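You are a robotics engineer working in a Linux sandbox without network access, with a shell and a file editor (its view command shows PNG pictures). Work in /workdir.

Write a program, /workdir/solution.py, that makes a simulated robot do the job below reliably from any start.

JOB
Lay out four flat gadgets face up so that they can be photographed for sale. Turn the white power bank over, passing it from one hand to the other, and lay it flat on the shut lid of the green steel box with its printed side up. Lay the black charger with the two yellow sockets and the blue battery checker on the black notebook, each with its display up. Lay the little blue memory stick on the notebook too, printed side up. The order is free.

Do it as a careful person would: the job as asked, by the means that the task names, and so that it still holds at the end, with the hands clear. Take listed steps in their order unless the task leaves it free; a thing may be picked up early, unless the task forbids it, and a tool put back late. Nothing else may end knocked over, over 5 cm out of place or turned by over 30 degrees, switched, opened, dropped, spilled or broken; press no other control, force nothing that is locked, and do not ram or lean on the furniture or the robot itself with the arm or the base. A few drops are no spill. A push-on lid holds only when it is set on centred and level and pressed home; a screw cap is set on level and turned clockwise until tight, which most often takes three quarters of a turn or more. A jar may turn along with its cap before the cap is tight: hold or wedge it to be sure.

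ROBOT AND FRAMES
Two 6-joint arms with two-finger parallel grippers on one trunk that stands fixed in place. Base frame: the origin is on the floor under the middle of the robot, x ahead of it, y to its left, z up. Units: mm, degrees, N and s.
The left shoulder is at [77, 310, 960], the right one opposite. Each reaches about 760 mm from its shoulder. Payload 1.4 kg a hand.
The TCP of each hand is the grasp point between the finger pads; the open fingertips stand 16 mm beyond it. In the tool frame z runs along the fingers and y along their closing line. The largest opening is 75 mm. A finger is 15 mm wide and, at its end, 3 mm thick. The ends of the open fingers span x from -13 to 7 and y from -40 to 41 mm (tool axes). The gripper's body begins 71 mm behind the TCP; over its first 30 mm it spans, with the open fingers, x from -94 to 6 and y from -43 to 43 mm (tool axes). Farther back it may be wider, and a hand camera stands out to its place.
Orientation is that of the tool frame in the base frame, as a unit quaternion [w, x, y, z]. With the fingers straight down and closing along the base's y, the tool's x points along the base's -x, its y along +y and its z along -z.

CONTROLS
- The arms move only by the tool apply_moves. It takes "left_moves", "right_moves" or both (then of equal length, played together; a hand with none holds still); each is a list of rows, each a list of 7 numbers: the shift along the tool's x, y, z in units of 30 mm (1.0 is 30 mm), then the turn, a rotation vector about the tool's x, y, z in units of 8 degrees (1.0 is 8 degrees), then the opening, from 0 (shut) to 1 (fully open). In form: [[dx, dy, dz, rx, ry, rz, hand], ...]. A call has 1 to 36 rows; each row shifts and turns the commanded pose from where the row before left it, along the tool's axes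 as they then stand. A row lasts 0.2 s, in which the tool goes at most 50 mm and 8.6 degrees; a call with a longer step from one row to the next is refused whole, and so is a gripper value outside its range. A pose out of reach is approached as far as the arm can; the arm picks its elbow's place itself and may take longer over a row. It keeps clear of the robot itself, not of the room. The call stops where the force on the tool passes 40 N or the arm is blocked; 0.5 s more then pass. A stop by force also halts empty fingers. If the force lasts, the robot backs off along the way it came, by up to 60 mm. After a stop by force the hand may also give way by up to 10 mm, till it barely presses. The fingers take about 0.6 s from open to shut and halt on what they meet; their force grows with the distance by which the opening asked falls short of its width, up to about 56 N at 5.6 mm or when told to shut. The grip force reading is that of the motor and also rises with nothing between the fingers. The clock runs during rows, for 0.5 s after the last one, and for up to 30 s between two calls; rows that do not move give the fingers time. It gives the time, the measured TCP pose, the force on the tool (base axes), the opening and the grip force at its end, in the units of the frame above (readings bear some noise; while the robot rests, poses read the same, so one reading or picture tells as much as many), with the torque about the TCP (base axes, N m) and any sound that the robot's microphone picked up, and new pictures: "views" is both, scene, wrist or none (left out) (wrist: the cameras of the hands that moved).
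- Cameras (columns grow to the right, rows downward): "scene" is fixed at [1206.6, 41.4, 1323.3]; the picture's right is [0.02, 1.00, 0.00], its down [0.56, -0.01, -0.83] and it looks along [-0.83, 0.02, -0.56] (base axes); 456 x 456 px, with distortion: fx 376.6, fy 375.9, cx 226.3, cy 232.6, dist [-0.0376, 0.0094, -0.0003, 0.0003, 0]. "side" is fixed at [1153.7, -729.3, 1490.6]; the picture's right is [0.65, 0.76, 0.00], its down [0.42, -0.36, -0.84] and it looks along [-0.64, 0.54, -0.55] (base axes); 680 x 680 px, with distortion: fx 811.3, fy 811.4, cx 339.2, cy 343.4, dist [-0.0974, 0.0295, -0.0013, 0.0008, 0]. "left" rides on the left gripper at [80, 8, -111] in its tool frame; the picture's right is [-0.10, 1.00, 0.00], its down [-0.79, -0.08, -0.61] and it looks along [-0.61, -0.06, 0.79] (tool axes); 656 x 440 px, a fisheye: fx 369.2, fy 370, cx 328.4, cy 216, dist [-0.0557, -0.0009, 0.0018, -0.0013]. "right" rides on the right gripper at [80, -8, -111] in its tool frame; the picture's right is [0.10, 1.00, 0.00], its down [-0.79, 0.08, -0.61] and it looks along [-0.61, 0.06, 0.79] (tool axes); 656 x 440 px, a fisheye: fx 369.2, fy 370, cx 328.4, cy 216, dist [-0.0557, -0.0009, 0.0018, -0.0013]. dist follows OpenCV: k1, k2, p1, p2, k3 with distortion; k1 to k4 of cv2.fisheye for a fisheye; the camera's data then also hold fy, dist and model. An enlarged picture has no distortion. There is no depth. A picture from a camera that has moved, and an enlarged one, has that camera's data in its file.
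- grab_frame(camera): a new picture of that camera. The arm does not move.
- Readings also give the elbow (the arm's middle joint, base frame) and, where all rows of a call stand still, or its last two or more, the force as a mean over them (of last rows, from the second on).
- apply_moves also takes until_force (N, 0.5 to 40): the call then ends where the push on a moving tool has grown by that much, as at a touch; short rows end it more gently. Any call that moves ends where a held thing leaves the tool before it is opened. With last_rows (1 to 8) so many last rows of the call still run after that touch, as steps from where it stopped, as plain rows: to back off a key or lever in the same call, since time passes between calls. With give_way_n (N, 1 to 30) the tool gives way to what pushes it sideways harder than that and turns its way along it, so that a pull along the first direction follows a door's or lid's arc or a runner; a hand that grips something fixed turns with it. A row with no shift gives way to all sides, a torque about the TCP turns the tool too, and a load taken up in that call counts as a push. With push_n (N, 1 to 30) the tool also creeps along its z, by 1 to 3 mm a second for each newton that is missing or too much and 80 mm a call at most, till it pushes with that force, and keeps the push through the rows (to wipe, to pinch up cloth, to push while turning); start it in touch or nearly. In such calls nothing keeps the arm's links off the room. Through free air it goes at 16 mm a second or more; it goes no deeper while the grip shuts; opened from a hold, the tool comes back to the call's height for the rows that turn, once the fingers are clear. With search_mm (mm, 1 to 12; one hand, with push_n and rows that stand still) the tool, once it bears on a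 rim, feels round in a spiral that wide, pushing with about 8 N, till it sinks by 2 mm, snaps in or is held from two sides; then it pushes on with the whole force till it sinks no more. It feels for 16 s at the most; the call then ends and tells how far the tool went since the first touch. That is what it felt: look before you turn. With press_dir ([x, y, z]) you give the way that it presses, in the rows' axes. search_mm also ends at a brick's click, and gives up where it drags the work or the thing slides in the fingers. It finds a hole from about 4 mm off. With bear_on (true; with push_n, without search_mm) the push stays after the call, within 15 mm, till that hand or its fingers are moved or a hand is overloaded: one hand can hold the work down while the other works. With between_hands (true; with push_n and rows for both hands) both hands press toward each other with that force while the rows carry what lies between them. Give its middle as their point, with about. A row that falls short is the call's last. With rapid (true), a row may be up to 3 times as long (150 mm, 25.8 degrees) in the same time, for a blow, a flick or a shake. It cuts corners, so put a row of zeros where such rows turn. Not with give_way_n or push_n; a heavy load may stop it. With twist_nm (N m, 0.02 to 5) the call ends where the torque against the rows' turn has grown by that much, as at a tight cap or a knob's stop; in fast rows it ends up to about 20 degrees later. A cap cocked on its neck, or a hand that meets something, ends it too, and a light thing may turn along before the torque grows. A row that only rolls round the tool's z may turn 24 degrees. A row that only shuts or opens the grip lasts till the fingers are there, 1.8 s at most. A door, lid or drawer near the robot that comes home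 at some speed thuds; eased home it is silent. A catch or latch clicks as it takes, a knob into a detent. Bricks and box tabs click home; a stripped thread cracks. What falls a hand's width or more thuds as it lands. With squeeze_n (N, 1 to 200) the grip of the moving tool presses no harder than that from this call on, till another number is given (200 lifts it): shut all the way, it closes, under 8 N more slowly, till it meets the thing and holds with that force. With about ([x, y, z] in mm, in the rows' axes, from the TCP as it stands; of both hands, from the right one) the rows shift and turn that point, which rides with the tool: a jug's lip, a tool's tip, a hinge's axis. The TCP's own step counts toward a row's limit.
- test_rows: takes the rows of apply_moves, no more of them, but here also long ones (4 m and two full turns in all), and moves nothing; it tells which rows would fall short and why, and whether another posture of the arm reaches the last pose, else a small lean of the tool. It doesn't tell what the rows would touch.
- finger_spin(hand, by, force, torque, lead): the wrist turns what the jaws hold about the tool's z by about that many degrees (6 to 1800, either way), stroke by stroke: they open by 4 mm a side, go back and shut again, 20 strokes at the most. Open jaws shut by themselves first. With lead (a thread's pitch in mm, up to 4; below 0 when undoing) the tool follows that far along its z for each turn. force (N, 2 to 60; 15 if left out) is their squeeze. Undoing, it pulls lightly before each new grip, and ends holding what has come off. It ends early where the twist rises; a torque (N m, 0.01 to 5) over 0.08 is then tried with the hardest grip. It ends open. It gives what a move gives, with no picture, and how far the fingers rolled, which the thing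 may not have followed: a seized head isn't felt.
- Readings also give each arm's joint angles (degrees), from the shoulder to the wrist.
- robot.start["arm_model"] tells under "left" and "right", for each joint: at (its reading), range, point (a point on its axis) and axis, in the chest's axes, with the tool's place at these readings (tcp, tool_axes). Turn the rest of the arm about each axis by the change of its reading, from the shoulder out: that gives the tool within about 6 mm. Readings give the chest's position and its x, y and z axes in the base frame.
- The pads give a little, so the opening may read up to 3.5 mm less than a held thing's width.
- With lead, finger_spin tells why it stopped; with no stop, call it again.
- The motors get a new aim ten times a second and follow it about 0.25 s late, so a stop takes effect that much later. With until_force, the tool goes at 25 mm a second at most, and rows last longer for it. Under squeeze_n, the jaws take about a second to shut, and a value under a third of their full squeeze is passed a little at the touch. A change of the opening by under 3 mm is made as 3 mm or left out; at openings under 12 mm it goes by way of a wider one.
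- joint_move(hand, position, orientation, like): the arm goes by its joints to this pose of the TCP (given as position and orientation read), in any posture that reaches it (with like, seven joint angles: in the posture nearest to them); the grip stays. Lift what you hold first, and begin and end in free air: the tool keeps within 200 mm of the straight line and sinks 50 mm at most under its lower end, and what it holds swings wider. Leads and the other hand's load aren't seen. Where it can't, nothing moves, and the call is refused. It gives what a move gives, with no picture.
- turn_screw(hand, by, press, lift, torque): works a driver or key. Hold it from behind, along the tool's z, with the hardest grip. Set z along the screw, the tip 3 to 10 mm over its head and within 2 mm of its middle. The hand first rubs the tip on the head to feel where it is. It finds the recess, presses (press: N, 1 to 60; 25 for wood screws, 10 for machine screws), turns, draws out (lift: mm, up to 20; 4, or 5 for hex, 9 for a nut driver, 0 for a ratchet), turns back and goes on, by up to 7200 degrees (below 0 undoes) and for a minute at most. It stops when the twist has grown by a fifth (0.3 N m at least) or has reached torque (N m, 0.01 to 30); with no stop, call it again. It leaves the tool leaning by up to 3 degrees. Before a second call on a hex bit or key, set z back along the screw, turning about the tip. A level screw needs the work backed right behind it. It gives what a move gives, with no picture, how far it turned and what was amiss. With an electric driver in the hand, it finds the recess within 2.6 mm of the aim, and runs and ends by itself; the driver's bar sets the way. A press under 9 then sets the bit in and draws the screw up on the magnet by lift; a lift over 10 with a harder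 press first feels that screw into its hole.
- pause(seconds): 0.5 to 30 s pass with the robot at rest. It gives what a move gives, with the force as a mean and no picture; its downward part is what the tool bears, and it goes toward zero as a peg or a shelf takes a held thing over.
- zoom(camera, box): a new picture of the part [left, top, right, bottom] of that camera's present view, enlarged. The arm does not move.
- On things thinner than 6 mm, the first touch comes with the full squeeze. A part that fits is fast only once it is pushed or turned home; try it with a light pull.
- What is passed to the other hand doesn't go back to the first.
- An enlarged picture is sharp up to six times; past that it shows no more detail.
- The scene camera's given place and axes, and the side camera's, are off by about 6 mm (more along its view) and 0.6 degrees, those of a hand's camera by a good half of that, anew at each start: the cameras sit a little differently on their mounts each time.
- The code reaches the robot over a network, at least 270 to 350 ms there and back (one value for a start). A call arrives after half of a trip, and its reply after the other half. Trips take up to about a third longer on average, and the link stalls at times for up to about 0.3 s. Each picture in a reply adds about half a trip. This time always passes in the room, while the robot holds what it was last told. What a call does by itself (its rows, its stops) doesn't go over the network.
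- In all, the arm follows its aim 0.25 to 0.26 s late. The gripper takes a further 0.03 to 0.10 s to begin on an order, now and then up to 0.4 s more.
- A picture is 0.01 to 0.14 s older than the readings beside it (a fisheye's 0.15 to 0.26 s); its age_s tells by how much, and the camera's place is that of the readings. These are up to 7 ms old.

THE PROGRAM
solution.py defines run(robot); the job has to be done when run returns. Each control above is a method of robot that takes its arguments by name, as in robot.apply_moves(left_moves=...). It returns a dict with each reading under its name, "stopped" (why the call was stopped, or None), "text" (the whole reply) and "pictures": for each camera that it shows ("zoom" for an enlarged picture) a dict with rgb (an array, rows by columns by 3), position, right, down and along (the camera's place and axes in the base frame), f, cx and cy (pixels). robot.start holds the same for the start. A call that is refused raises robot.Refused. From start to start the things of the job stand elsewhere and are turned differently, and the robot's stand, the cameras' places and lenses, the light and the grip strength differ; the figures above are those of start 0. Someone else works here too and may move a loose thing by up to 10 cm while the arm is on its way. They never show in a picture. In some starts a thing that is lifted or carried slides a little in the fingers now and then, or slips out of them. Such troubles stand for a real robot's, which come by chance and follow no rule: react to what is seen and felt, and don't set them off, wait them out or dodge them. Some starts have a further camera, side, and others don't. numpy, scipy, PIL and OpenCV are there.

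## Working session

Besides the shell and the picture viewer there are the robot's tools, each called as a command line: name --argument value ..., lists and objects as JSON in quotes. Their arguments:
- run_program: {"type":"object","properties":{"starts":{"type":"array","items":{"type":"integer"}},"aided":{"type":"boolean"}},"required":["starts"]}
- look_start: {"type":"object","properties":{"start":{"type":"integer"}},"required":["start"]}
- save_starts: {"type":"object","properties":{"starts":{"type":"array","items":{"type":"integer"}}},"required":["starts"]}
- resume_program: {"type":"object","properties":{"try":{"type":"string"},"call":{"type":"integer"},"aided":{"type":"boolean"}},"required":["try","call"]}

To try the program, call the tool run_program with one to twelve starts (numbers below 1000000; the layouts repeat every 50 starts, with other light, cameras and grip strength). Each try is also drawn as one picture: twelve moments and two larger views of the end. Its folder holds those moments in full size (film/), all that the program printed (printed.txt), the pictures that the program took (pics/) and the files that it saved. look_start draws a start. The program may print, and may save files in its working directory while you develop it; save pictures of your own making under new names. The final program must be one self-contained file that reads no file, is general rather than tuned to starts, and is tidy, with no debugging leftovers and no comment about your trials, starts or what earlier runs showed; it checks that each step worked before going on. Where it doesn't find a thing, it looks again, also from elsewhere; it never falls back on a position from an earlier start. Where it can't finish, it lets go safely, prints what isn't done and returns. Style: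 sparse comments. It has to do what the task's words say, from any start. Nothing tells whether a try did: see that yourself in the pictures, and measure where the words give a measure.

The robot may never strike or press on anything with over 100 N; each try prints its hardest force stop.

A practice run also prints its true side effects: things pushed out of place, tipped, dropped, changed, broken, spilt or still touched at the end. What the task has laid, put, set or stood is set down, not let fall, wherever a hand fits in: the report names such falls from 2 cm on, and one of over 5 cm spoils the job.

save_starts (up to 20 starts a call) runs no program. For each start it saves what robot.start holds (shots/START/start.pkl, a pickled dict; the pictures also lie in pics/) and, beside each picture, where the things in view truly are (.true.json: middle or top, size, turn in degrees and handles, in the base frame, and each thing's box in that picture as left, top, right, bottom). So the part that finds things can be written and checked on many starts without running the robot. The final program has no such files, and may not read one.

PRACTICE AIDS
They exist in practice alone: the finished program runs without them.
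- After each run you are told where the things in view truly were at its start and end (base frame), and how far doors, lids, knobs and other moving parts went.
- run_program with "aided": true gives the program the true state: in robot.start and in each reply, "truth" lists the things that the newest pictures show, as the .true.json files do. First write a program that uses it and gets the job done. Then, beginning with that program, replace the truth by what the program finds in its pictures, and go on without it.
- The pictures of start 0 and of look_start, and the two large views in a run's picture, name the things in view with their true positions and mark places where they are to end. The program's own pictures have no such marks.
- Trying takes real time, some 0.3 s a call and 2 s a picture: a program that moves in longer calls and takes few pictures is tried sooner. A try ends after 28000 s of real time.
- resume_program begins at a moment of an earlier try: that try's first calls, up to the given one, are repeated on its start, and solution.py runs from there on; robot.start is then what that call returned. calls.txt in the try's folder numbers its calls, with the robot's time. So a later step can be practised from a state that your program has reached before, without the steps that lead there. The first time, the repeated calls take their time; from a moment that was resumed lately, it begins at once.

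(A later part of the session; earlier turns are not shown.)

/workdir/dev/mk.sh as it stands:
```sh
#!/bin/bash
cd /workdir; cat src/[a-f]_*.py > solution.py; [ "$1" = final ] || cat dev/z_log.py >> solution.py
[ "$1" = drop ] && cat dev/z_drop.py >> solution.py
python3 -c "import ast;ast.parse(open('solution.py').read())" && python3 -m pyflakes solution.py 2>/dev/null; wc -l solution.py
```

View /workdir/v/a.png

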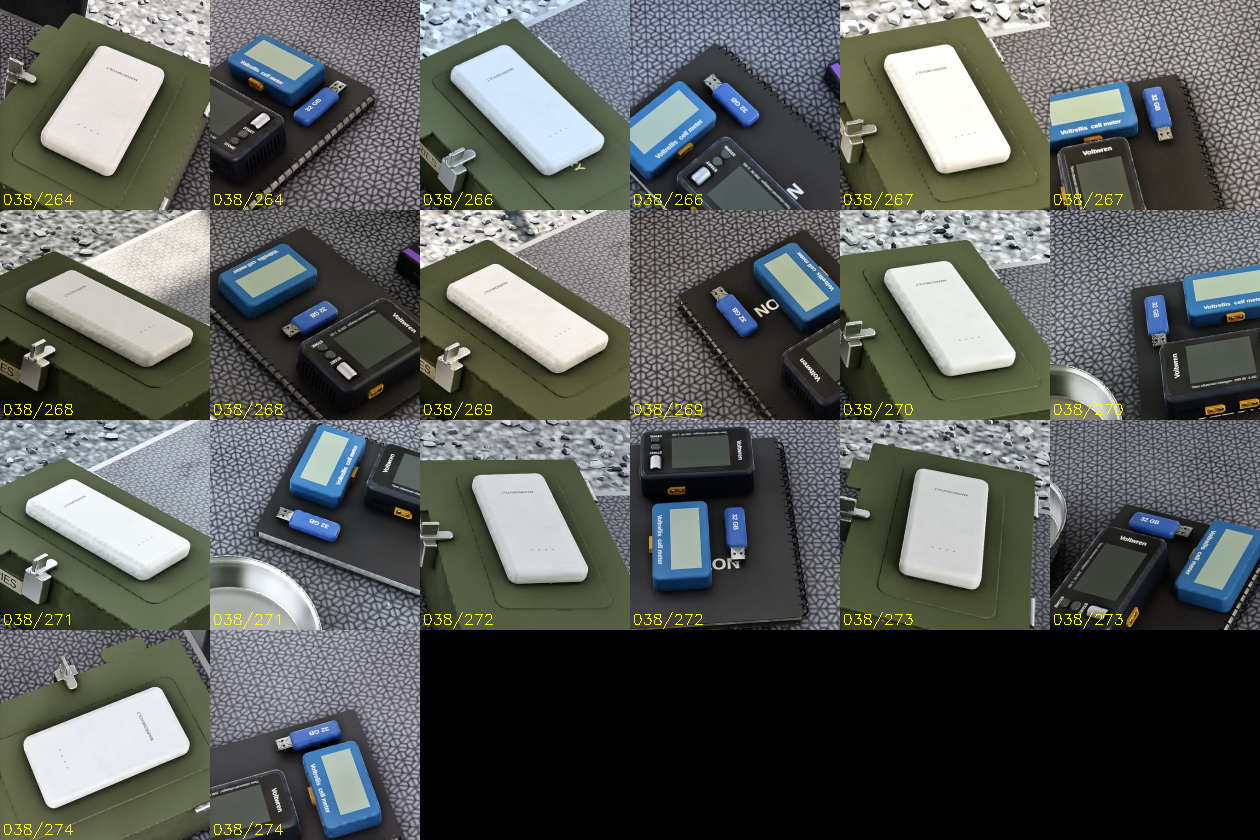

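```bash
cd /workdir && cat src/a_geom.py src/b_camera.py
```

```text
"""Lays three gadgets on the notebook and turns the power bank over onto the box lid."""
import itertools
from collections import Counter
from dataclasses import dataclass, replace

import cv2
import numpy as np
from scipy.optimize import least_squares
from scipy.spatial.transform import Rotation

TABLE = 720.0
UP = np.array([0.0, 0.0, 1.0])
SIDE = {"left": 1, "right": -1}


# ---------------------------------------------------------------- geometry

def turn(vector):
    return Rotation.from_rotvec(np.asarray(vector, float), degrees=True).as_matrix()


def turn_vector(R):
    return Rotation.from_matrix(R).as_rotvec(degrees=True)


def about(axis, degrees):
    c, s = np.cos(np.radians(degrees)), np.sin(np.radians(degrees))
    i, j = (axis + 1) % 3, (axis + 2) % 3
    R = np.zeros(np.shape(degrees) + (3, 3))
    R[..., axis, axis] = 1
    R[..., i, i], R[..., i, j], R[..., j, i], R[..., j, j] = c, -s, s, c
    return R


def frame(R=np.eye(3), p=(0, 0, 0)):
    R, p = np.asarray(R), np.asarray(p)
    T = np.zeros(np.broadcast_shapes(R.shape[:-2], p.shape[:-1]) + (4, 4))
    T[..., :3, :3], T[..., :3, 3], T[..., 3, 3] = R, p, 1
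    return T


def stack(*parts):
    return np.stack(np.broadcast_arrays(*parts), -1).astype(float)


def flat(x, y, z, yaw):
    return frame(about(2, yaw), stack(x, y, z))


def yaw_of(T):
    return np.degrees(np.arctan2(T[..., 1, 0], T[..., 0, 0]))


def place(T, points):
    return points @ np.swapaxes(T[..., :3, :3], -1, -2) + T[..., None, :3, 3]


def shifted(T, by):
    return frame(T[..., :3, :3], T[..., :3, 3] + by)


def tool_frame(p, azimuth, tilt):
    """Fingers down, leaning out by tilt toward azimuth."""
    return frame(about(2, azimuth) @ about(1, 180 - np.asarray(tilt)), p)


def grid(*axes):
    return np.stack(np.meshgrid(*axes, indexing="ij"), -1).reshape(-1, len(axes)).astype(float)


def spread(half, step):
    n = int(half / step + 1e-6)
    return np.arange(-n, n + 1) * step


def distance(A, B):
    return np.linalg.norm(A[..., :3, 3] - B[..., :3, 3], axis=-1)


def inv(T):
    R = np.swapaxes(T[..., :3, :3], -1, -2)
    return frame(R, -(R @ T[..., :3, 3:])[..., 0])


# ---------------------------------------------------------------- arm model

WRIST = np.array([44.0, 0.0, 166.3])
FLANGE = about(1, 90)
UPPER_ARM, FOREARM, FOREARM_BEND, PALM, SHOULDER = 264.0, 252.2, 13.76, 74.0, 20.0
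JOINT_LOW = np.array([-140, -88, FOREARM_BEND, -88, -88, -118])
JOINT_HIGH = np.array([140, 118, 175, 88, 88, 118])


def arm_root(hand):
    return np.array([60.0, 300.0 * SIDE[hand], 960.0])


def joints_of(hand, T):
    R = T[..., :3, :3]
    w = T[..., :3, 3] - R @ WRIST - arm_root(hand)
    swing = np.degrees(np.arctan2(w[..., 1], w[..., 0]))
    M = about(2, -swing) @ R @ FLANGE.T
    pitch = np.arctan2(-M[..., 2, 0], M[..., 0, 0])
    out = np.hypot(w[..., 0], w[..., 1]) - SHOULDER - PALM * np.cos(pitch)
    rise = w[..., 2] + PALM * np.sin(pitch)
    cosine = (out ** 2 + rise ** 2 - UPPER_ARM ** 2 - FOREARM ** 2) / (2 * UPPER_ARM * FOREARM)
    bend = np.arccos(np.clip(cosine, -1, 1))
    lift = np.degrees(np.arctan2(out, rise) - np.arctan2(FOREARM * np.sin(bend), UPPER_ARM + FOREARM * np.cos(bend)))
    elbow = np.degrees(bend) + FOREARM_BEND
    return stack(swing, lift, elbow, np.degrees(pitch) + 90 - lift - elbow,
                 np.degrees(np.arcsin(np.clip(M[..., 1, 0], -1, 1))),
                 np.degrees(np.arctan2(-M[..., 1, 2], M[..., 1, 1])))


def tool_of(hand, q):
    swing, lift, elbow, wrist, yaw, roll = np.moveaxis(q, -1, 0)
    angles = np.radians(stack(lift, lift + elbow - FOREARM_BEND, lift + elbow + wrist))
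    lengths = np.array([UPPER_ARM, FOREARM, PALM])
    w = stack(SHOULDER + np.sin(angles) @ lengths, 0, np.cos(angles) @ lengths)
    R = about(2, swing) @ about(1, lift + elbow + wrist - 90) @ about(2, yaw) @ about(0, roll) @ FLANGE
    return frame(R, arm_root(hand) + (about(2, swing) @ w[..., None])[..., 0] + R @ WRIST)


def joint_room(q):
    """Degrees left to the nearest joint limit; a stretched elbow counts as one."""
    return np.minimum((q - JOINT_LOW) * [1, 1, 0.4, 1, 1, 1] - [0, 0, 4, 0, 0, 0], JOINT_HIGH - q).min(-1)


def levers(q):
    """How far the hand's middle stands out from each joint that bears its weight, in metres."""
    lift, elbow, wrist = np.moveaxis(np.radians(q[..., 1:4]), -1, 0)
    hand = (PALM + 66) * np.sin(lift + elbow + wrist)
    fore = hand + FOREARM * np.sin(lift + elbow - np.radians(FOREARM_BEND))
    return stack(0, fore + UPPER_ARM * np.sin(lift), fore, hand, 0, 0) / 1000


def read_pose(reply, hand):
    w, x, y, z = reply[hand + "_orientation"]
    return frame(Rotation.from_quat([x, y, z, w]).as_matrix(), reply[hand + "_position"])


def rows_between(poses, grip):
    steps = np.linalg.norm(twist(poses[:-1], poses[1:]).reshape(-1, 2, 3), axis=2)
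    counts = 1 + (steps / [48, 8.3]).max(1).astype(int)
    poses = np.concatenate([poses[:1], *(between(a, b, np.arange(1, n + 1) / n)
                                         for a, b, n in zip(poses, poses[1:], counts))])
    steps = inv(poses[:-1]) @ poses[1:]
    return np.c_[steps[:, :3, 3] / 30, turn_vector(steps[:, :3, :3]) / 8, np.full(len(steps), grip)].tolist()


def between(A, B, s):
    s = np.asarray(s)[:, None]
    return frame(A[:3, :3] @ turn(s * turn_vector(A[:3, :3].T @ B[:3, :3])), A[:3, 3] + s * (B[:3, 3] - A[:3, 3]))


def twist(A, B):
    """Shift and turn, in base axes, that lead from A to B."""
    return np.concatenate([B[..., :3, 3] - A[..., :3, 3], turn_vector(B[..., :3, :3] @ inv(A)[..., :3, :3])], -1)


def twisted(T, by):
    return frame(turn(by[..., 3:]) @ T[..., :3, :3], T[..., :3, 3] + by[..., :3])


# ---------------------------------------------------------------- cameras

MAT_PITCH = 14.05
MAT_WAVES = np.array([k / MAT_PITCH * about(2, a)[:2, 0] for k, first in ((3, 0), (3 ** 0.5, 30))
                      for a in (first, first + 60, first + 120)])
WORK_LOW, WORK_HIGH = np.array([170.0, -560.0]), np.array([830.0, 420.0])

# Rim of a finger as its camera sees it, in tool axes; y counts outward from the pad.
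FINGER_RIM = np.array([[13, 18.3, -58.2], [7, 7, -15], [6.7, 2, 12.9], [6.3, 0, 13.3], [-3.7, 0, 15.2],
                       [-24.7, 1.3, -1]])
FINGER_HULL = np.r_[FINGER_RIM, [[-47, 0, -31], [-94, 0, -65], [-94, 28, -65], [13, 28, -65]]]
PALM_HULL = grid((-94, 10), (-45, 45), (-67, -100))


def camera_of(picture):
    u, _, vt = np.linalg.svd(np.array([picture["right"], picture["down"], picture["along"]], float).T)
    return frame(u @ vt, picture["position"])


def camera_mount(hand):
    R = Rotation.from_matrix([[0.0971, -0.7871, -0.6092], [0.9953, 0.0768, 0.0594], [0, -0.6121, 0.7908]]).as_matrix()
    if hand == "left":
        R = np.diag([1, -1, 1]) @ R @ np.diag([-1, 1, 1])
    return frame(R, [80, 8 * SIDE[hand], -111])


def project(picture, points):
    """Pixels of points given in camera axes, and whether the picture holds them."""
    x, y, z = np.moveaxis(points, -1, 0)
    r = np.hypot(x, y) + 1e-9
    k = picture.get("dist")
    if picture.get("model") == "fisheye":
        t = np.arctan2(r, z)
        t2 = t * t
        scale = t * (1 + t2 * (k[0] + t2 * (k[1] + t2 * (k[2] + t2 * k[3])))) / r
    else:
        scale = 1 / np.maximum(z, 1)
        if k is not None:
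            r2 = (r * scale) ** 2
            scale = scale * (1 + r2 * (k[0] + r2 * k[1]))
    u, v = picture["cx"] + picture["f"] * x * scale, picture["cy"] + picture.get("fy", picture["f"]) * y * scale
    rows, columns = picture["rgb"].shape[:2]
    inside = (z > 0.2 * r) & (u > 1) & (u < columns - 2) & (v > 1) & (v < rows - 2)
    return np.stack([u, v], -1).astype(np.float32), inside


def sample(image, pixels, mode=cv2.INTER_LINEAR):
    pixels = np.asarray(pixels, np.float32)
    count = pixels.size // 2
    packed = np.zeros((-(-count // 1024) * 1024, 2), np.float32)
    packed[:count] = pixels.reshape(-1, 2)
    values = cv2.remap(image, packed.reshape(-1, 1024, 2), None, mode)
    return values.reshape((-1,) + image.shape[2:])[:count].reshape(pixels.shape[:-1] + image.shape[2:])


def blur(image, sigma):
    return cv2.GaussianBlur(np.asarray(image, np.float32), (0, 0), sigma)


def ramp(value, low, high):
    return np.clip((value - low) / (high - low), 0, 1).astype(np.float32)


def disc(size):
    size = 2 * max(1, round(size / 2)) + 1
    return cv2.getStructuringElement(cv2.MORPH_ELLIPSE, (size, size))


def log_gray(picture):
    return np.log(picture["rgb"].mean(2, dtype=np.float32) + 10)


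def zoom_boxes(picture):
    """Boxes that cover the work area at a little over a pixel a millimetre."""
    camera = camera_of(picture)
    x, y = grid(*[np.arange(a, b + 1, 20) for a, b in zip(WORK_LOW + 20, WORK_HIGH)]).T
    tops = grid(np.arange(260, 600, 20), np.arange(100, 400, 20), (TABLE + 75,))
    uv, inside = project(picture, place(inv(camera), np.r_[stack(x, y, TABLE), tops]))
    uv, limit = uv[inside], np.array(picture["rgb"].shape[1::-1])
    ray = np.r_[(WORK_LOW + WORK_HIGH) / 2, TABLE] - camera[:3, 3]
    size = int(min(limit.min(), limit[0] * 1.1 * picture["f"] * -ray[2] / (ray @ ray)))
    low, high = uv.min(0), uv.max(0)
    counts = np.ceil((high - low - 6) / (size - 6)).astype(int)
    corners = np.clip(grid(*map(np.linspace, low, high - size, counts)), 0, limit - size).astype(int)
    return [[*c.tolist(), *(c + size).tolist()] for c in corners if ((uv > c) & (uv < c + size)).all(1).sum() > 10]


def stitch(tiles):
    f = np.mean([t["f"] for t in tiles])
    shape = np.array(tiles[0]["rgb"].shape[1::-1])
    low = np.min([-np.array([t["cx"], t["cy"]]) * f / t["f"] for t in tiles], 0)
    high = np.max([(shape - [t["cx"], t["cy"]]) * f / t["f"] for t in tiles], 0)
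    size = tuple((high - low).astype(int).tolist())
    across, down = (np.minimum(np.arange(n), np.arange(n)[::-1]).astype(np.float32) for n in shape)
    fade, total, weight = np.minimum(down[:, None], across), 0, 0
    for t in tiles:
        k = f / t["f"]
        M = np.array([[k, 0, -t["cx"] * k - low[0]], [0, k, -t["cy"] * k - low[1]]])
        w = cv2.warpAffine(fade, M, size)
        rgb = cv2.warpAffine(t["rgb"], M, size, flags=cv2.INTER_CUBIC, borderMode=cv2.BORDER_REPLICATE)
        total, weight = total + rgb * w[..., None], weight + w
    rgb = (total / np.maximum(weight, 1e-3)[..., None]).astype(np.uint8)
    return dict(rgb=rgb, f=f, cx=-low[0], cy=-low[1], blind=(weight < 1).astype(np.uint8))


def finger_points(points, width, side):
    return (points + [0, width / 2, 0]) * [1, side, 1]


def mask_hand(picture, mount, width, load=None):
    """Marks the gripper, and what it holds, as blind spots of a hand's picture."""
    blind = np.zeros(picture["rgb"].shape[:2], np.uint8)
    fingers = [finger_points(FINGER_HULL, width, side) for side in (-1, 1)]
    for hull in [PALM_HULL, *fingers] + ([] if load is None else [load]):
        dense = (hull[:, None, None] + (hull - hull[:, None])[:, :, None] * np.linspace(0, 1, 6)[:, None])
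        uv, _ = project(picture, place(inv(mount), dense.reshape(-1, 3)))
        cv2.fillConvexPoly(blind, cv2.convexHull(uv.astype(np.int32)), 1)
    return dict(picture, blind=cv2.dilate(blind, disc(6)))


def fit_mount(hand, shots):
    """Where a hand's camera sits, from the outline of the fingers in (picture, opening) pairs."""
    mount = camera_mount(hand)
    pieces = [(a + (b - a) * (np.arange(n)[:, None] + 0.5) / n, (b - a) * 0.01)
              for a, b, n in zip(FINGER_RIM[:-1], FINGER_RIM[1:], (30, 30, 10, 10, 30))]
    rim = np.concatenate([np.stack([p, p + step], 1) for p, step in pieces])
    shift = np.zeros(3)
    for step, reach, depth, gap in ((0.75, 9, 12, 1.4), (0.3, 1.2, 2.4, 1), (0.15, 0.45, 0.9, 1)):
        shifts = shift + grid(spread(reach, step), spread(reach, step), spread(depth, 2 * step))
        score = 0
        for (picture, width), side in itertools.product(shots, (-1, 1)):
            gray = blur(log_gray(picture), 0.7 * gap)
            uv, _ = project(picture, place(inv(mount), finger_points(rim, width, side)) - shifts[:, None, None])
            along = uv[..., 1, :] - uv[..., 0, :]
            out = gap * along[..., ::-1] * [-side, side] / np.linalg.norm(along, axis=-1, keepdims=True)
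            contrast = sample(gray, uv[..., 0, :] + out) - sample(gray, uv[..., 0, :] - out)
            runs = np.clip(contrast, -0.25, 0.25).reshape(len(shifts), -1, 10).mean(-1)
            score = score + np.maximum(runs, -0.7 * runs).mean(-1)   # the ground may be darker than the fingers
        shift = shifts[score.argmax()]
    return mount @ frame(p=shift)


def on_plane(picture, camera, X, Y, z):
    uv, inside = project(picture, ((stack(X, Y, z) - camera[:3, 3]) @ camera[:3, :3]).astype(np.float32))
    if "blind" in picture:
        inside &= sample(picture["blind"], uv, cv2.INTER_NEAREST) == 0
    return uv, inside


def sharp_zone(picture, camera, least):
    """Coarse cells of the table that the picture shows with so many pixels a square millimetre."""
    X, Y = np.meshgrid(np.arange(150, 950, 10.0), np.arange(-650, 650, 10.0), indexing="ij")
    uv, inside = on_plane(picture, camera, X, Y, TABLE)
    a, b = np.gradient(uv, 10.0, axis=(0, 1))
    inside &= np.abs(a[..., 0] * b[..., 1] - a[..., 1] * b[..., 0]) > least
    return stack(X[inside], Y[inside])


def mat_response(gray, seen, low):
    """Strength and phase of each wave of the mat's pattern, in cells of 4 mm, from a 1 mm top view."""
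    def cells(image):
        return blur(cv2.resize(image, (image.shape[1] // 4, image.shape[0] // 4), interpolation=cv2.INTER_AREA), 1.6)

    detail = (gray - blur(gray, 3)) * seen
    energy = np.sqrt(cells(detail * detail)) + 0.02
    x, y = (low[i] + np.arange(gray.shape[i]) for i in (0, 1))
    waves = []
    for kx, ky in MAT_WAVES:
        carrier = np.outer(*(np.exp(-2j * np.pi * phase).astype(np.complex64) for phase in (kx * x, ky * y)))
        waves.append((cells(detail * carrier.real) + 1j * cells(detail * carrier.imag)) / energy)
    waves = np.array(waves)
    return waves, ramp(np.linalg.norm(waves, axis=0), 0.25, 0.4)


def level_camera(picture, camera):
    """True turn and height of a camera, from the regular pattern of the mat; None where that isn't clear."""
    zone = sharp_zone(picture, camera, 0.35)
    if len(zone) < 40 or np.ptp(zone, axis=0).min() < 60:
        return None
    low, cells = zone.min(0), (np.ptp(zone, axis=0) // 4).astype(int)
    X, Y = np.meshgrid(*(low[i] + np.arange(4 * cells[i]) for i in (0, 1)), indexing="ij")
    gray, camera = log_gray(picture), camera.copy()
    if camera[2, 3] - TABLE < 150:
        gray = blur(gray, 0.8)
    for lag in (2, 2, 2, 5, 12, 25, None):
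        uv, seen = on_plane(picture, camera, X, Y, TABLE)
        waves, weight = mat_response(cv2.remap(gray, uv, None, cv2.INTER_CUBIC, borderMode=cv2.BORDER_REPLICATE),
                                     seen, low)
        waves = waves * weight
        if lag is None:
            order = np.abs(waves[:3].sum((1, 2))) / (np.abs(waves[:3]).sum((1, 2)) + 1e-6)
            return camera if order.mean() > 0.85 and weight.sum() > 250 else None
        ray = stack(X[::4, ::4] + 1.5, Y[::4, ::4] + 1.5, TABLE) - camera[:3, 3]
        slope = ray[..., :2] / ray[..., 2:]
        moves = [np.cross(axis, ray) for axis in np.eye(3)] + [UP]
        phase = 2 * np.pi * np.einsum("kc,xycp->kxyp", MAT_WAVES,
                                      np.stack([m[..., :2] - slope * m[..., 2:] for m in moves], -1))
        A, change = [], []
        for a, b in ((np.s_[:, :-lag:2, ::2], np.s_[:, lag::2, ::2]), (np.s_[:, ::2, :-lag:2], np.s_[:, ::2, lag::2])):
            product = waves[b] * waves[a].conj()
            strong = np.abs(product) > 0.005
            A.append((phase[b] - phase[a])[strong])
            change.append(product[strong])
        A, change = np.concatenate(A), np.concatenate(change)
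        if len(change) >= 100:
            x = robust_solve(A, np.angle(change), np.abs(change), 0.2, np.diag([1, 1, 1, 1e-5]))
            camera = frame(turn(np.degrees(x[:3])) @ camera[:3, :3], camera[:3, 3] + x[3] * UP)


def robust_solve(A, b, weight, scale, prior, pull=0):
    w = weight
    for _ in range(5):
        x = np.linalg.solve((A.T * w) @ A + prior, (A.T * w) @ b + pull)
        w = weight / (1 + ((b - A @ x) / scale) ** 2)
    return x
```

```bash
cd /workdir && cat src/c_things.py; dev/mk.sh final; python3 -m pyflakes solution.py; awk 'length>120{print FILENAME":"FNR": "length}' src/*.py
```

```text
# ---------------------------------------------------------------- finding things

@dataclass(frozen=True, eq=False)
class Kind:
    name: str
    size: tuple                   # of the body: length, width, height
    corner: float                 # radius of the upright edges
    bevel: float                  # radius of the level edges
    weight: float                 # N
    tone: str                     # the colour by which it stands out
    least_fit: float              # from which it counts as found
    proud: tuple = (0, 0, 0, 0)   # plug, sockets or spiral at its back, front, right and left
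    marks: tuple = ()             # light patches on its face: x from, x to, y from, y to


CHARGER = Kind("charger", (102, 58, 33), 7, 3, 2.4, "dark", 0.72, (1, 1, 3, 3),
               ((-30, 25, -18, 22), (34.5, 44.5, 6, 22), (-42, -37, -10, 16), (33.5, 45.5, -23, -19.5),
                (33.5, 45.5, -1.5, 2), (-29, 25, -23.3, -20.3)))
CHECKER = Kind("checker", (84, 50, 18), 5, 2, 0.9, "blue", 0.72, (0, 0, 2, 0),
               ((-33.5, 33.5, -9.5, 17), (-27, 27, -20.7, -16.5)))
STICK = Kind("memory stick", (46, 18, 9), 3, 2, 0.1, "indigo", 0.6, (0, 12, 0, 0), ((-14, 5, -2.5, 2.5),))
BANK = Kind("power bank", (140, 68, 16), 8, 3, 2.5, "white", 0.66)
NOTEBOOK = Kind("notebook", (210, 148, 13), 4, 0, 3, "plain", 0.68, (0, 0, 0, 7), ((41, 52, -30, 26),))
BOX = Kind("box", (234, 158, 73), 8, 1, 15, "green", 0.66)
GADGETS, SUPPORTS = (CHARGER, CHECKER, STICK), (NOTEBOOK, BOX)
BY_FACE = (CHARGER, CHECKER)   # found by the markings on their faces, the rest by their outlines
STICK_ON_EDGE = replace(STICK, size=(46, 9, 18), corner=2, marks=())
LEAN_GAIN = {CHARGER: 0.1, CHECKER: 0.1, BANK: 0.2}   # how much better a propped pose has to fit than a flat one


def bounds_of(kind):
    """Low and high corner of a thing in its own axes, with what stands proud of it."""
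    back, front, right, left = kind.proud
    half = np.array(kind.size) / 2
    return -half - [back, right, 0], half + [front, left, 0]


def corners_of(kind, T, margin=0.0):
    low, high = bounds_of(kind)
    return place(T, grid(*zip(low - margin, high + margin)))


class View:
    """A picture redrawn on a level plane as seen from above, with a map for each tone."""

    def __init__(self, picture, camera, low, high, cell, height=TABLE, neutral=None):
        self.eye, self.low, self.cell, self.height = camera[:3, 3], np.asarray(low, float), cell, height
        X, Y = np.meshgrid(*(np.arange(a, b, cell) for a, b in zip(low, high)), indexing="ij")
        uv, seen = on_plane(picture, camera, X, Y, height)
        self.seen = seen.astype(np.float32)
        self.rgb = cv2.remap(picture["rgb"], uv, None, cv2.INTER_CUBIC, borderMode=cv2.BORDER_REPLICATE)
        log = np.log(self.rgb.astype(np.float32) + 10)
        self.gray = log.mean(2)
        light = cv2.morphologyEx(blur(self.gray, 0.4 / cell), cv2.MORPH_CLOSE, disc(4 / cell))
        lines = cv2.morphologyEx(light - blur(self.gray, 0.4 / cell), cv2.MORPH_CLOSE, disc(6 / cell))
        lines = cv2.morphologyEx(lines, cv2.MORPH_OPEN, disc(5 / cell))
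        if neutral is None:
            neutral = np.median(log[seen & (lines >= np.percentile(lines[seen], 70))], 0) if seen.any() else np.zeros(3)
        self.neutral = neutral
        red, green, blue = np.moveaxis(blur(log, 0.6 / cell) - neutral, 2, 0)
        rough = max(0.08, np.percentile(lines[seen], 75)) if seen.any() else 1
        smooth = 1 - ramp(lines / rough, 0.2, 0.5)
        shade = light - neutral.mean()
        hue = dict(blue=ramp(blue - red, 0.35, 0.7), green=ramp(green - blue, 0.12, 0.3))
        plain = smooth * (1 - np.maximum(hue["blue"], hue["green"]))
        clipped = ramp(blur(self.rgb[..., 2], 0.6 / cell), 222, 240)   # too bright to tell the blues apart
        reddish = ramp((blue - green) / np.maximum(blue - red, 0.1), 0.41, 0.48)
        indigo = ramp(blue - red, 0.2, 0.45) * np.maximum(reddish, clipped)
        self.tones = dict(hue, indigo=cv2.morphologyEx(indigo, cv2.MORPH_CLOSE, disc(8 / cell)),
                          white=plain * ramp(shade, 0.05, 0.35),
                          dark=np.maximum(plain * ramp(-shade, -0.5, -0.1), ramp(-shade, 0.2, 0.7) * (1 - hue["blue"])),
                          plain=plain * (1 - 0.5 * ramp(shade, -0.1, 0.3)))
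        if cell == 1:
            mat = mat_response(self.gray, self.seen, self.low)[1]
            self.tones["mat"] = cv2.resize(mat, self.gray.shape[::-1])
        bluer, greener = (blue - red).astype(np.float32), 2 * (green - blue).astype(np.float32)
        self.edges = dict(blue=bluer, indigo=bluer, green=greener, white=self.gray, dark=-light,
                          plain=0.5 * smooth - 0.5 * light, any=log)

    def pixels(self, points):
        ray = points - self.eye
        spot = self.eye[:2] + ray[..., :2] * ((self.height - self.eye[2]) / np.minimum(ray[..., 2:], -1))
        return ((spot - self.low) / self.cell)[..., ::-1]

    def shadow(self, solids):
        mask = np.zeros(self.seen.shape, np.uint8)
        for points in solids:
            cv2.fillConvexPoly(mask, cv2.convexHull(np.clip(self.pixels(points), -2e4, 2e4).astype(np.int32)), 1)
        return mask


def outline(kind, T, eye, spacing):
    """Points on the straight runs of a body's silhouette, and their outward directions."""
    half = np.array(kind.size) / 2
    points, normals = [], []
    for axis, side in itertools.product((0, 1), (-1, 1)):
        n = max(2, round((kind.size[1 - axis] - 2 * kind.corner) / spacing))
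        along = ((np.arange(n) + 0.5) / n * 2 - 1) * (half[1 - axis] - kind.corner)
        normal = side * np.eye(3)[axis]
        points.append(along[:, None] * np.eye(3)[1 - axis] + normal * (half[axis] - kind.bevel))
        normals.append(np.tile(normal, (n, 1)))
    points, normals = np.concatenate(points), np.concatenate(normals)
    ray = place(inv(T), eye[None]) - points
    out, up = (ray * normals).sum(-1, keepdims=True), ray[..., 2:]
    graze = (normals * up - UP * out) / np.hypot(out, up)
    level = 1 if kind is NOTEBOOK else np.sign(graze[..., 2:])
    points = points + kind.bevel * graze + UP * level * (half[2] - kind.bevel)
    return place(T, points), normals @ np.swapaxes(T[..., :3, :3], -1, -2)


def marked(kind, x, y):
    return sum((ramp(np.minimum(x - x0, x1 - x), -1, 1) * ramp(np.minimum(y - y0, y1 - y), -1, 1)
                for x0, x1, y0, y1 in kind.marks), 0 * x)


def mean_at(view, seen, image, points, doubt=0.0):
    pixels = view.pixels(points)
    weight = sample(seen, pixels)
    return ((sample(image, pixels) * weight).mean(-1) + 0.15 * doubt) / (weight.mean(-1) + 0.15)


def fill(view, seen, kind, T):
    x, y = grid(*(np.linspace(-1, 1, n) * (s / 2 - kind.bevel - 1.5) for s, n in zip(kind.size, (9, 5)))).T
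    face = stack(x, y, kind.size[2] / 2)[marked(kind, x, y) < 0.5]
    return mean_at(view, seen, view.tones[kind.tone], place(T, face))


def match(view, seen, kind, T):
    """How well the tone fills the body and ends at its outline, from 0 to 1, for many poses."""
    tone, gap = view.tones[kind.tone], 1.5 + kind.size[1] / 40
    rim, out = outline(kind, T, view.eye, kind.size[1] / 5)
    inner = mean_at(view, seen, tone, np.concatenate([rim - gap * out, rim - 1.6 * gap * out], -2))
    outer = mean_at(view, seen, tone, np.concatenate([rim + gap * out, rim + 2.5 * gap * out], -2), 0.3)
    return (0.65 * inner + 0.35 * fill(view, seen, kind, T) - outer + 0.04) / 0.87


def face_match(view, seen, kind, T, gap=1.0):
    """How much of the rims of its markings the top face shows, from 0 to 1, for many poses."""
    points, normals = [], []
    for x0, x1, y0, y1 in kind.marks:
        ring = np.array([[x0, y0, 0], [x1, y0, 0], [x1, y1, 0], [x0, y1, 0], [x0, y0, 0]])
        for a, b in zip(ring, ring[1:]):
            length = np.linalg.norm(b - a)
            n = max(1, round(length / 3.5))
            points.append(a + (b - a) * (np.arange(n)[:, None] + 0.5) / n + UP * kind.size[2] / 2)
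            normals.append(np.tile(np.cross(b - a, UP) / length, (n, 1)))
    points, normals = np.concatenate(points), np.concatenate(normals)
    inner, outer = (view.pixels(place(T, points + side * gap * normals)) for side in (-1, 1))
    gray, weight = blur(view.gray, 0.6 * gap / view.cell), sample(seen, inner)
    contrast = sample(gray, inner) - sample(gray, outer)
    contrast = contrast / (np.abs(contrast) + 0.08)
    return 1.3 * (contrast * weight).sum(-1) / np.maximum(weight.sum(-1), 0.6 * len(points))


def rim_match(view, kind, T):
    """How much of the outline shows as an edge of any colour, for many poses; the ends count as much as the sides."""
    rim, out = outline(kind, T, view.eye, 6)
    inner, outer = (view.pixels(rim + side * 2.5 * out) for side in (-1, 1))
    colours, weight = blur(view.edges["any"], 1 / view.cell), sample(view.seen, inner) * sample(view.seen, outer)
    contrast = np.abs(sample(colours, inner) - sample(colours, outer)).max(-1)
    ends = np.abs((out * T[..., None, :3, 0]).sum(-1))
    return (weight * (1 + ends) * contrast / (contrast + 0.15)).sum(-1) / ((weight * (1 + ends)).sum(-1) + 10)


def end_match(view, kind, T, edges):
    """How sharply the end that faces the eye stands out, from 0 to 1, for many poses."""
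    x, y, z = np.array(kind.size) / 2
    near = np.sign(place(inv(T), view.eye[None])[..., :1])
    rise, run = np.linspace(kind.bevel + 2 - z, z - kind.bevel - 2, 5), np.linspace(kind.corner - y, y - kind.corner, 6)
    back, foot = x - 0.8 * kind.corner, 0.4 * kind.bevel
    rim = np.concatenate([stack(back, -y, rise), stack(back, y, rise), stack(x - foot, run, foot - z)])
    out = np.repeat([[0, -1, 0], [0, 1, 0], [0.5, 0, -0.8]], [5, 5, 6], 0)
    image, score = blur(view.edges[edges], 0.8 / view.cell), 0
    for gap in (1, 2.5):
        inner, outer = (view.pixels(place(T, (rim + side * gap * out) * stack(near[..., 0], 1, 1))) for side in (-1, 1))
        contrast = sample(image, inner) - sample(image, outer)
        if edges == "any":
            contrast = 1.3 * np.abs(contrast).max(-1)
        contrast = contrast * sample(view.seen, inner) * sample(view.seen, outer)
        score = score + 0.65 * (contrast / (np.abs(contrast) + 0.3)).mean(-1)
    return score


def bank_print(view, seen, T):
    """How strongly a dark line of print stands out toward either end of the top face, and whether both are in view."""
    x, y = grid(np.linspace(-39.7, -37.7, 13), np.linspace(-15, 15, 13)).T
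    poses = T @ flat(0, 0, 0, np.array([0, 180]))[:, None] @ flat(spread(7, 0.5), 0, BANK.size[2] / 2, 0)
    strips = np.array([view.pixels(place(poses, stack(x + aside, y, 0))) for aside in (0, -4.5, 4.5)])
    shown = sample(seen, strips).min(0)
    line, *flanks = (sample(view.gray, strips) * shown).sum(-1) / np.maximum(shown.sum(-1), 0.4 * len(x))
    return float((np.minimum(*flanks) - line).max()), bool(shown.mean((1, 2)).min() > 0.6)


def stick_print(view, seen, T):
    """How strongly light strokes stand out along the middle of the top face, and whether that is in view."""
    pixels = view.pixels(place(T, stack(*np.meshgrid(spread(20, 0.5), spread(11, 0.5)), STICK.size[2] / 2)))
    face, shown = sample(blur(view.gray, 0.35 / view.cell), pixels), sample(seen, pixels)
    strokes = cv2.blur(shown * cv2.morphologyEx(face, cv2.MORPH_TOPHAT, np.ones((1, 9), np.uint8)), (33, 7))[:, 16:-16]
    return float((strokes[9:-9] - np.maximum(strokes[:-18], strokes[18:])).max()), bool(shown[16:-16].mean() > 0.8)


PRINTS = {BANK: (bank_print, 0.04), STICK: (stick_print, 0.018)}   # how print is measured, and from where it counts


def snap(view, seen, kind, T, edges, sigma=(8, 8, 0, 0, 0, 6), reaches=(4, 2.5, 1.5, 1.5)):
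    """Draws a pose onto the edges in the view; sigma (mm, degrees) is its freedom in its own axes."""
    run = np.linspace(-0.5, 0.5, 13) * min(16, kind.size[1] / 2)
    start, free = T, np.array(sigma) > 0
    prior = np.diag(1 / np.array(sigma, float)[free] ** 2)
    for reach in reaches:
        rim, out = outline(kind, T, view.eye, np.ptp(run))
        offsets = spread(reach + 1, 0.25)
        strips = rim[:, None, None] + offsets[:, None, None] * out[:, None, None] + \
            run[:, None] * np.cross(T[:3, 2], out)[:, None, None]
        pixels = view.pixels(strips)
        shown = sample(seen, pixels).min(1)
        share = shown / (shown.sum(1, keepdims=True) + 1e-6)
        profile = np.einsum("nor...,nr->no...", sample(view.edges[edges], pixels), share)
        fall = profile[:, :-8] - profile[:, 8:]
        fall = np.abs(fall).max(-1) if edges == "any" else np.maximum(fall, 0)
        offsets = offsets[4:-4]
        peak = (fall * (1 - 0.3 * (offsets / reach) ** 2)).argmax(1)
        top = fall[np.arange(len(peak)), peak]
        near = np.maximum(fall - 0.7 * top[:, None], 0) * (np.abs(offsets - offsets[peak, None]) < 1.3)
        error = near @ offsets / (near.sum(1) + 1e-9)
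        weight = ramp(top, 0.04, 0.25) * shown.mean(1)
        # An edge is seen to move only across the plane that it spans with the eye.
        across = np.cross(np.cross(T[:3, 2], out), rim - view.eye)
        across = across / (across * out).sum(1, keepdims=True) @ T[:3, :3]
        A = np.c_[across, np.radians(np.cross(place(inv(T), rim), across))][:, free]
        back = inv(T) @ start
        step = np.zeros(6)
        step[free] = robust_solve(A, error, weight / 0.6 ** 2, 0.4 * reach, prior,
                                  prior @ np.r_[back[:3, 3], turn_vector(back[:3, :3])][free])
        T = T @ frame(turn(step[3:]), step[:3])
    support = (weight * (np.abs(error - A @ step[free]) < 1)).sum()
    return T, support / max(shown.mean(1).sum(), 0.4 * len(rim))


def around(T, reach, step, swing, swing_step):
    x, y, yaw = grid(spread(reach, step), spread(reach, step), spread(swing, swing_step)).T
    return T @ flat(x, y, 0, yaw)


def best_of(poses, score):
    scores = np.concatenate([score(part) for part in np.array_split(poses, len(poses) // 2000 + 1)])
    return poses[scores.argmax()], float(scores.max())


def settle(view, seen, kind, T, reach, swing):
    """The best pose near T, and how well it fits."""
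    if kind in BY_FACE:
        for step, swing_step, gap in ((1.5, 3, 1.5), (0.5, 1, 1), (0.25, 0.4, 1)):
            T, score = best_of(around(T, reach, step, swing, swing_step), lambda P: face_match(view, seen, kind, P, gap))
            reach, swing = 1.1 * step, 1.1 * swing_step
        return T, score * min(1.0, 0.4 + float(fill(view, seen, kind, T)))
    step, swing_step = 1 + kind.size[1] / 30, 450 / (kind.size[0] + 40)
    for _ in range(2):
        T, _ = best_of(around(T, reach, step, swing, swing_step), lambda P: match(view, seen, kind, P))
        reach, step, swing, swing_step = step, step / 2, swing_step, swing_step / 3
    T, _ = snap(view, seen, kind, T, kind.tone)
    if kind.marks:
        T, _ = best_of(T @ flat(0, 0, 0, np.array([0, 180])), lambda P: face_match(view, seen, kind, P, 1.5))
    return T, float(match(view, seen, kind, T))


def lean(view, seen, kind, T):
    """The best pose near the flat pose T of a thing that is propped up on one side, and how well it fits."""
    half, by = np.array(kind.size) / 2, np.zeros(5)

    def posed(by):
        R = about(2, yaw_of(T) + by[:, 2]) @ turn(by[:, 3:] @ np.eye(2, 3))
        ray = place(T, stack(by[:, 0], by[:, 1], half[2])) - view.eye
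        top = T[2, 3] - half[2] + np.abs(R[:, 2]) @ half + R[:, 2, 2] * half[2]
        return frame(R, view.eye + ray * ((top - view.eye[2]) / ray[:, 2])[:, None] - R[:, :, 2] * half[2])

    def score(by):
        return face_match(view, seen, kind, posed(by), gap) if kind.marks else match(view, seen, kind, posed(by))

    for scale, gap in ((1, 3), (0.6, 2), (0.3, 1.4), (0.15, 1), (0.08, 1)):
        by, fit = best_of(by + grid(*[spread(2, 1)] * 5) * [4, 4, 6, 11, 11] * scale, score)
    return posed(by[None])[0], fit


def fit_grasp(picture, mount, kind, grasp):
    """The grasp on a held thing as its hand's picture shows it; it changes only where the thing has clearly slid."""
    eye = frame(about(0, 180), (0, 0, 120))
    view, tool = View(picture, eye, (-110, -70), (110, 100), 0.5, 0), eye @ inv(mount)

    def slid(slides):
        return grasp @ inv(frame(about(1, slides[..., 2]), stack(slides[..., 0], 0, slides[..., 1])))

    def score(slides):
        T = tool @ inv(slid(slides))
        face = face_match(view, view.seen, kind, T, 1.2) if kind.marks else 0
        return rim_match(view, kind, T) + 0.6 * (end_match(view, kind, T, "any") + face) \
            - np.linalg.norm(slides / [250, 250, 90], axis=1)

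    slide, _ = best_of(grid(spread(18, 2), np.arange(-6, kind.size[2], 2), spread(15, 3)), score)
    slide, best = best_of(slide + grid(spread(2, 1), spread(2, 1), spread(3, 1)), score)
    return slid(slide) if best > score(grid(*[spread(3, 1.5)] * 2, (0,))).max() + 0.2 else grasp


def tone_seeds(view, seen, kind, z):
    x, y = grid(*(np.arange(a, b, max(4, kind.size[1] / 7)) for a, b in zip(WORK_LOW, WORK_HIGH))).T
    size = int(kind.size[1] / view.cell)
    filled = sample(cv2.blur(view.tones[kind.tone] * seen, (size, size)), view.pixels(stack(x, y, z)))
    keep = np.argsort(-filled)[:max(1, min(1500, np.count_nonzero(filled > 0.3)))]
    poses = flat(x[keep, None], y[keep, None], z, np.arange(0, 180, 12.0)).reshape(-1, 4, 4)
    return poses, np.concatenate([match(view, seen, kind, P) for P in np.array_split(poses, len(poses) // 2000 + 1)])


def face_seeds(view, seen, kind, z):
    X, Y = np.meshgrid(*(np.arange(a, b, 2.0) for a, b in zip(WORK_LOW, WORK_HIGH)), indexing="ij")
    pixels = view.pixels(stack(X, Y, z + kind.size[2] / 2))
    slopes = np.gradient(sample(blur(view.gray, 1.5 / view.cell), pixels))
    weight = sample(seen, pixels) / (np.hypot(*slopes) + 0.04)
    best, yaws = np.zeros(X.shape, np.float32), np.zeros(X.shape)
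    U, V = np.meshgrid(spread(54, 2), spread(54, 2), indexing="ij")
    for yaw in range(0, 360, 6):
        kernels = np.gradient(marked(kind, *np.moveaxis(stack(U, V) @ about(2, yaw)[:2, :2], 2, 0)))
        score = sum(cv2.filter2D(s * weight, -1, k) for s, k in zip(slopes, kernels)) / np.hypot(*kernels).sum()
        yaws[score > best] = yaw
        best = np.maximum(best, score)
    peaks = best >= cv2.dilate(best, disc(4))
    return flat(X[peaks], Y[peaks], z, yaws[peaks]), best[peaks]


def candidates(view, seen, kind, base=TABLE, count=4):
    """The best few poses of a thing anywhere in the view, each with its fit."""
    by_face = kind in BY_FACE
    poses, scores = (face_seeds if by_face else tone_seeds)(view, seen, kind, base + kind.size[2] / 2)
    found = []
    while len(found) < count and scores.max() > 0.15:
        seed = poses[scores.argmax()]
        T, fit = settle(view, seen, kind, seed, *((3, 6) if by_face else (max(4, kind.size[1] / 7), 12)))
        if kind in LEAN_GAIN and 0.3 < fit < 1:
            propped, better = lean(view, seen, kind, T)
            if better > max(0.9, fit + LEAN_GAIN[kind]) and fill(view, seen, kind, propped) > 0.5:
                T, fit = propped, better - 0.05
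        found.append((T, fit))
        scores[distance(poses, seed) < kind.size[1] / 2] = 0
    return sorted(found, key=lambda fit: -fit[1])
1877 solution.py
src/c_things.py:256: 121
src/d_world.py:7: 122
src/d_world.py:55: 121
src/d_world.py:165: 124
src/d_world.py:218: 121
src/d_world.py:229: 129
src/d_world.py:274: 122
src/d_world.py:289: 124
src/f_job.py:170: 123
python3.13: No module named pyflakes
```

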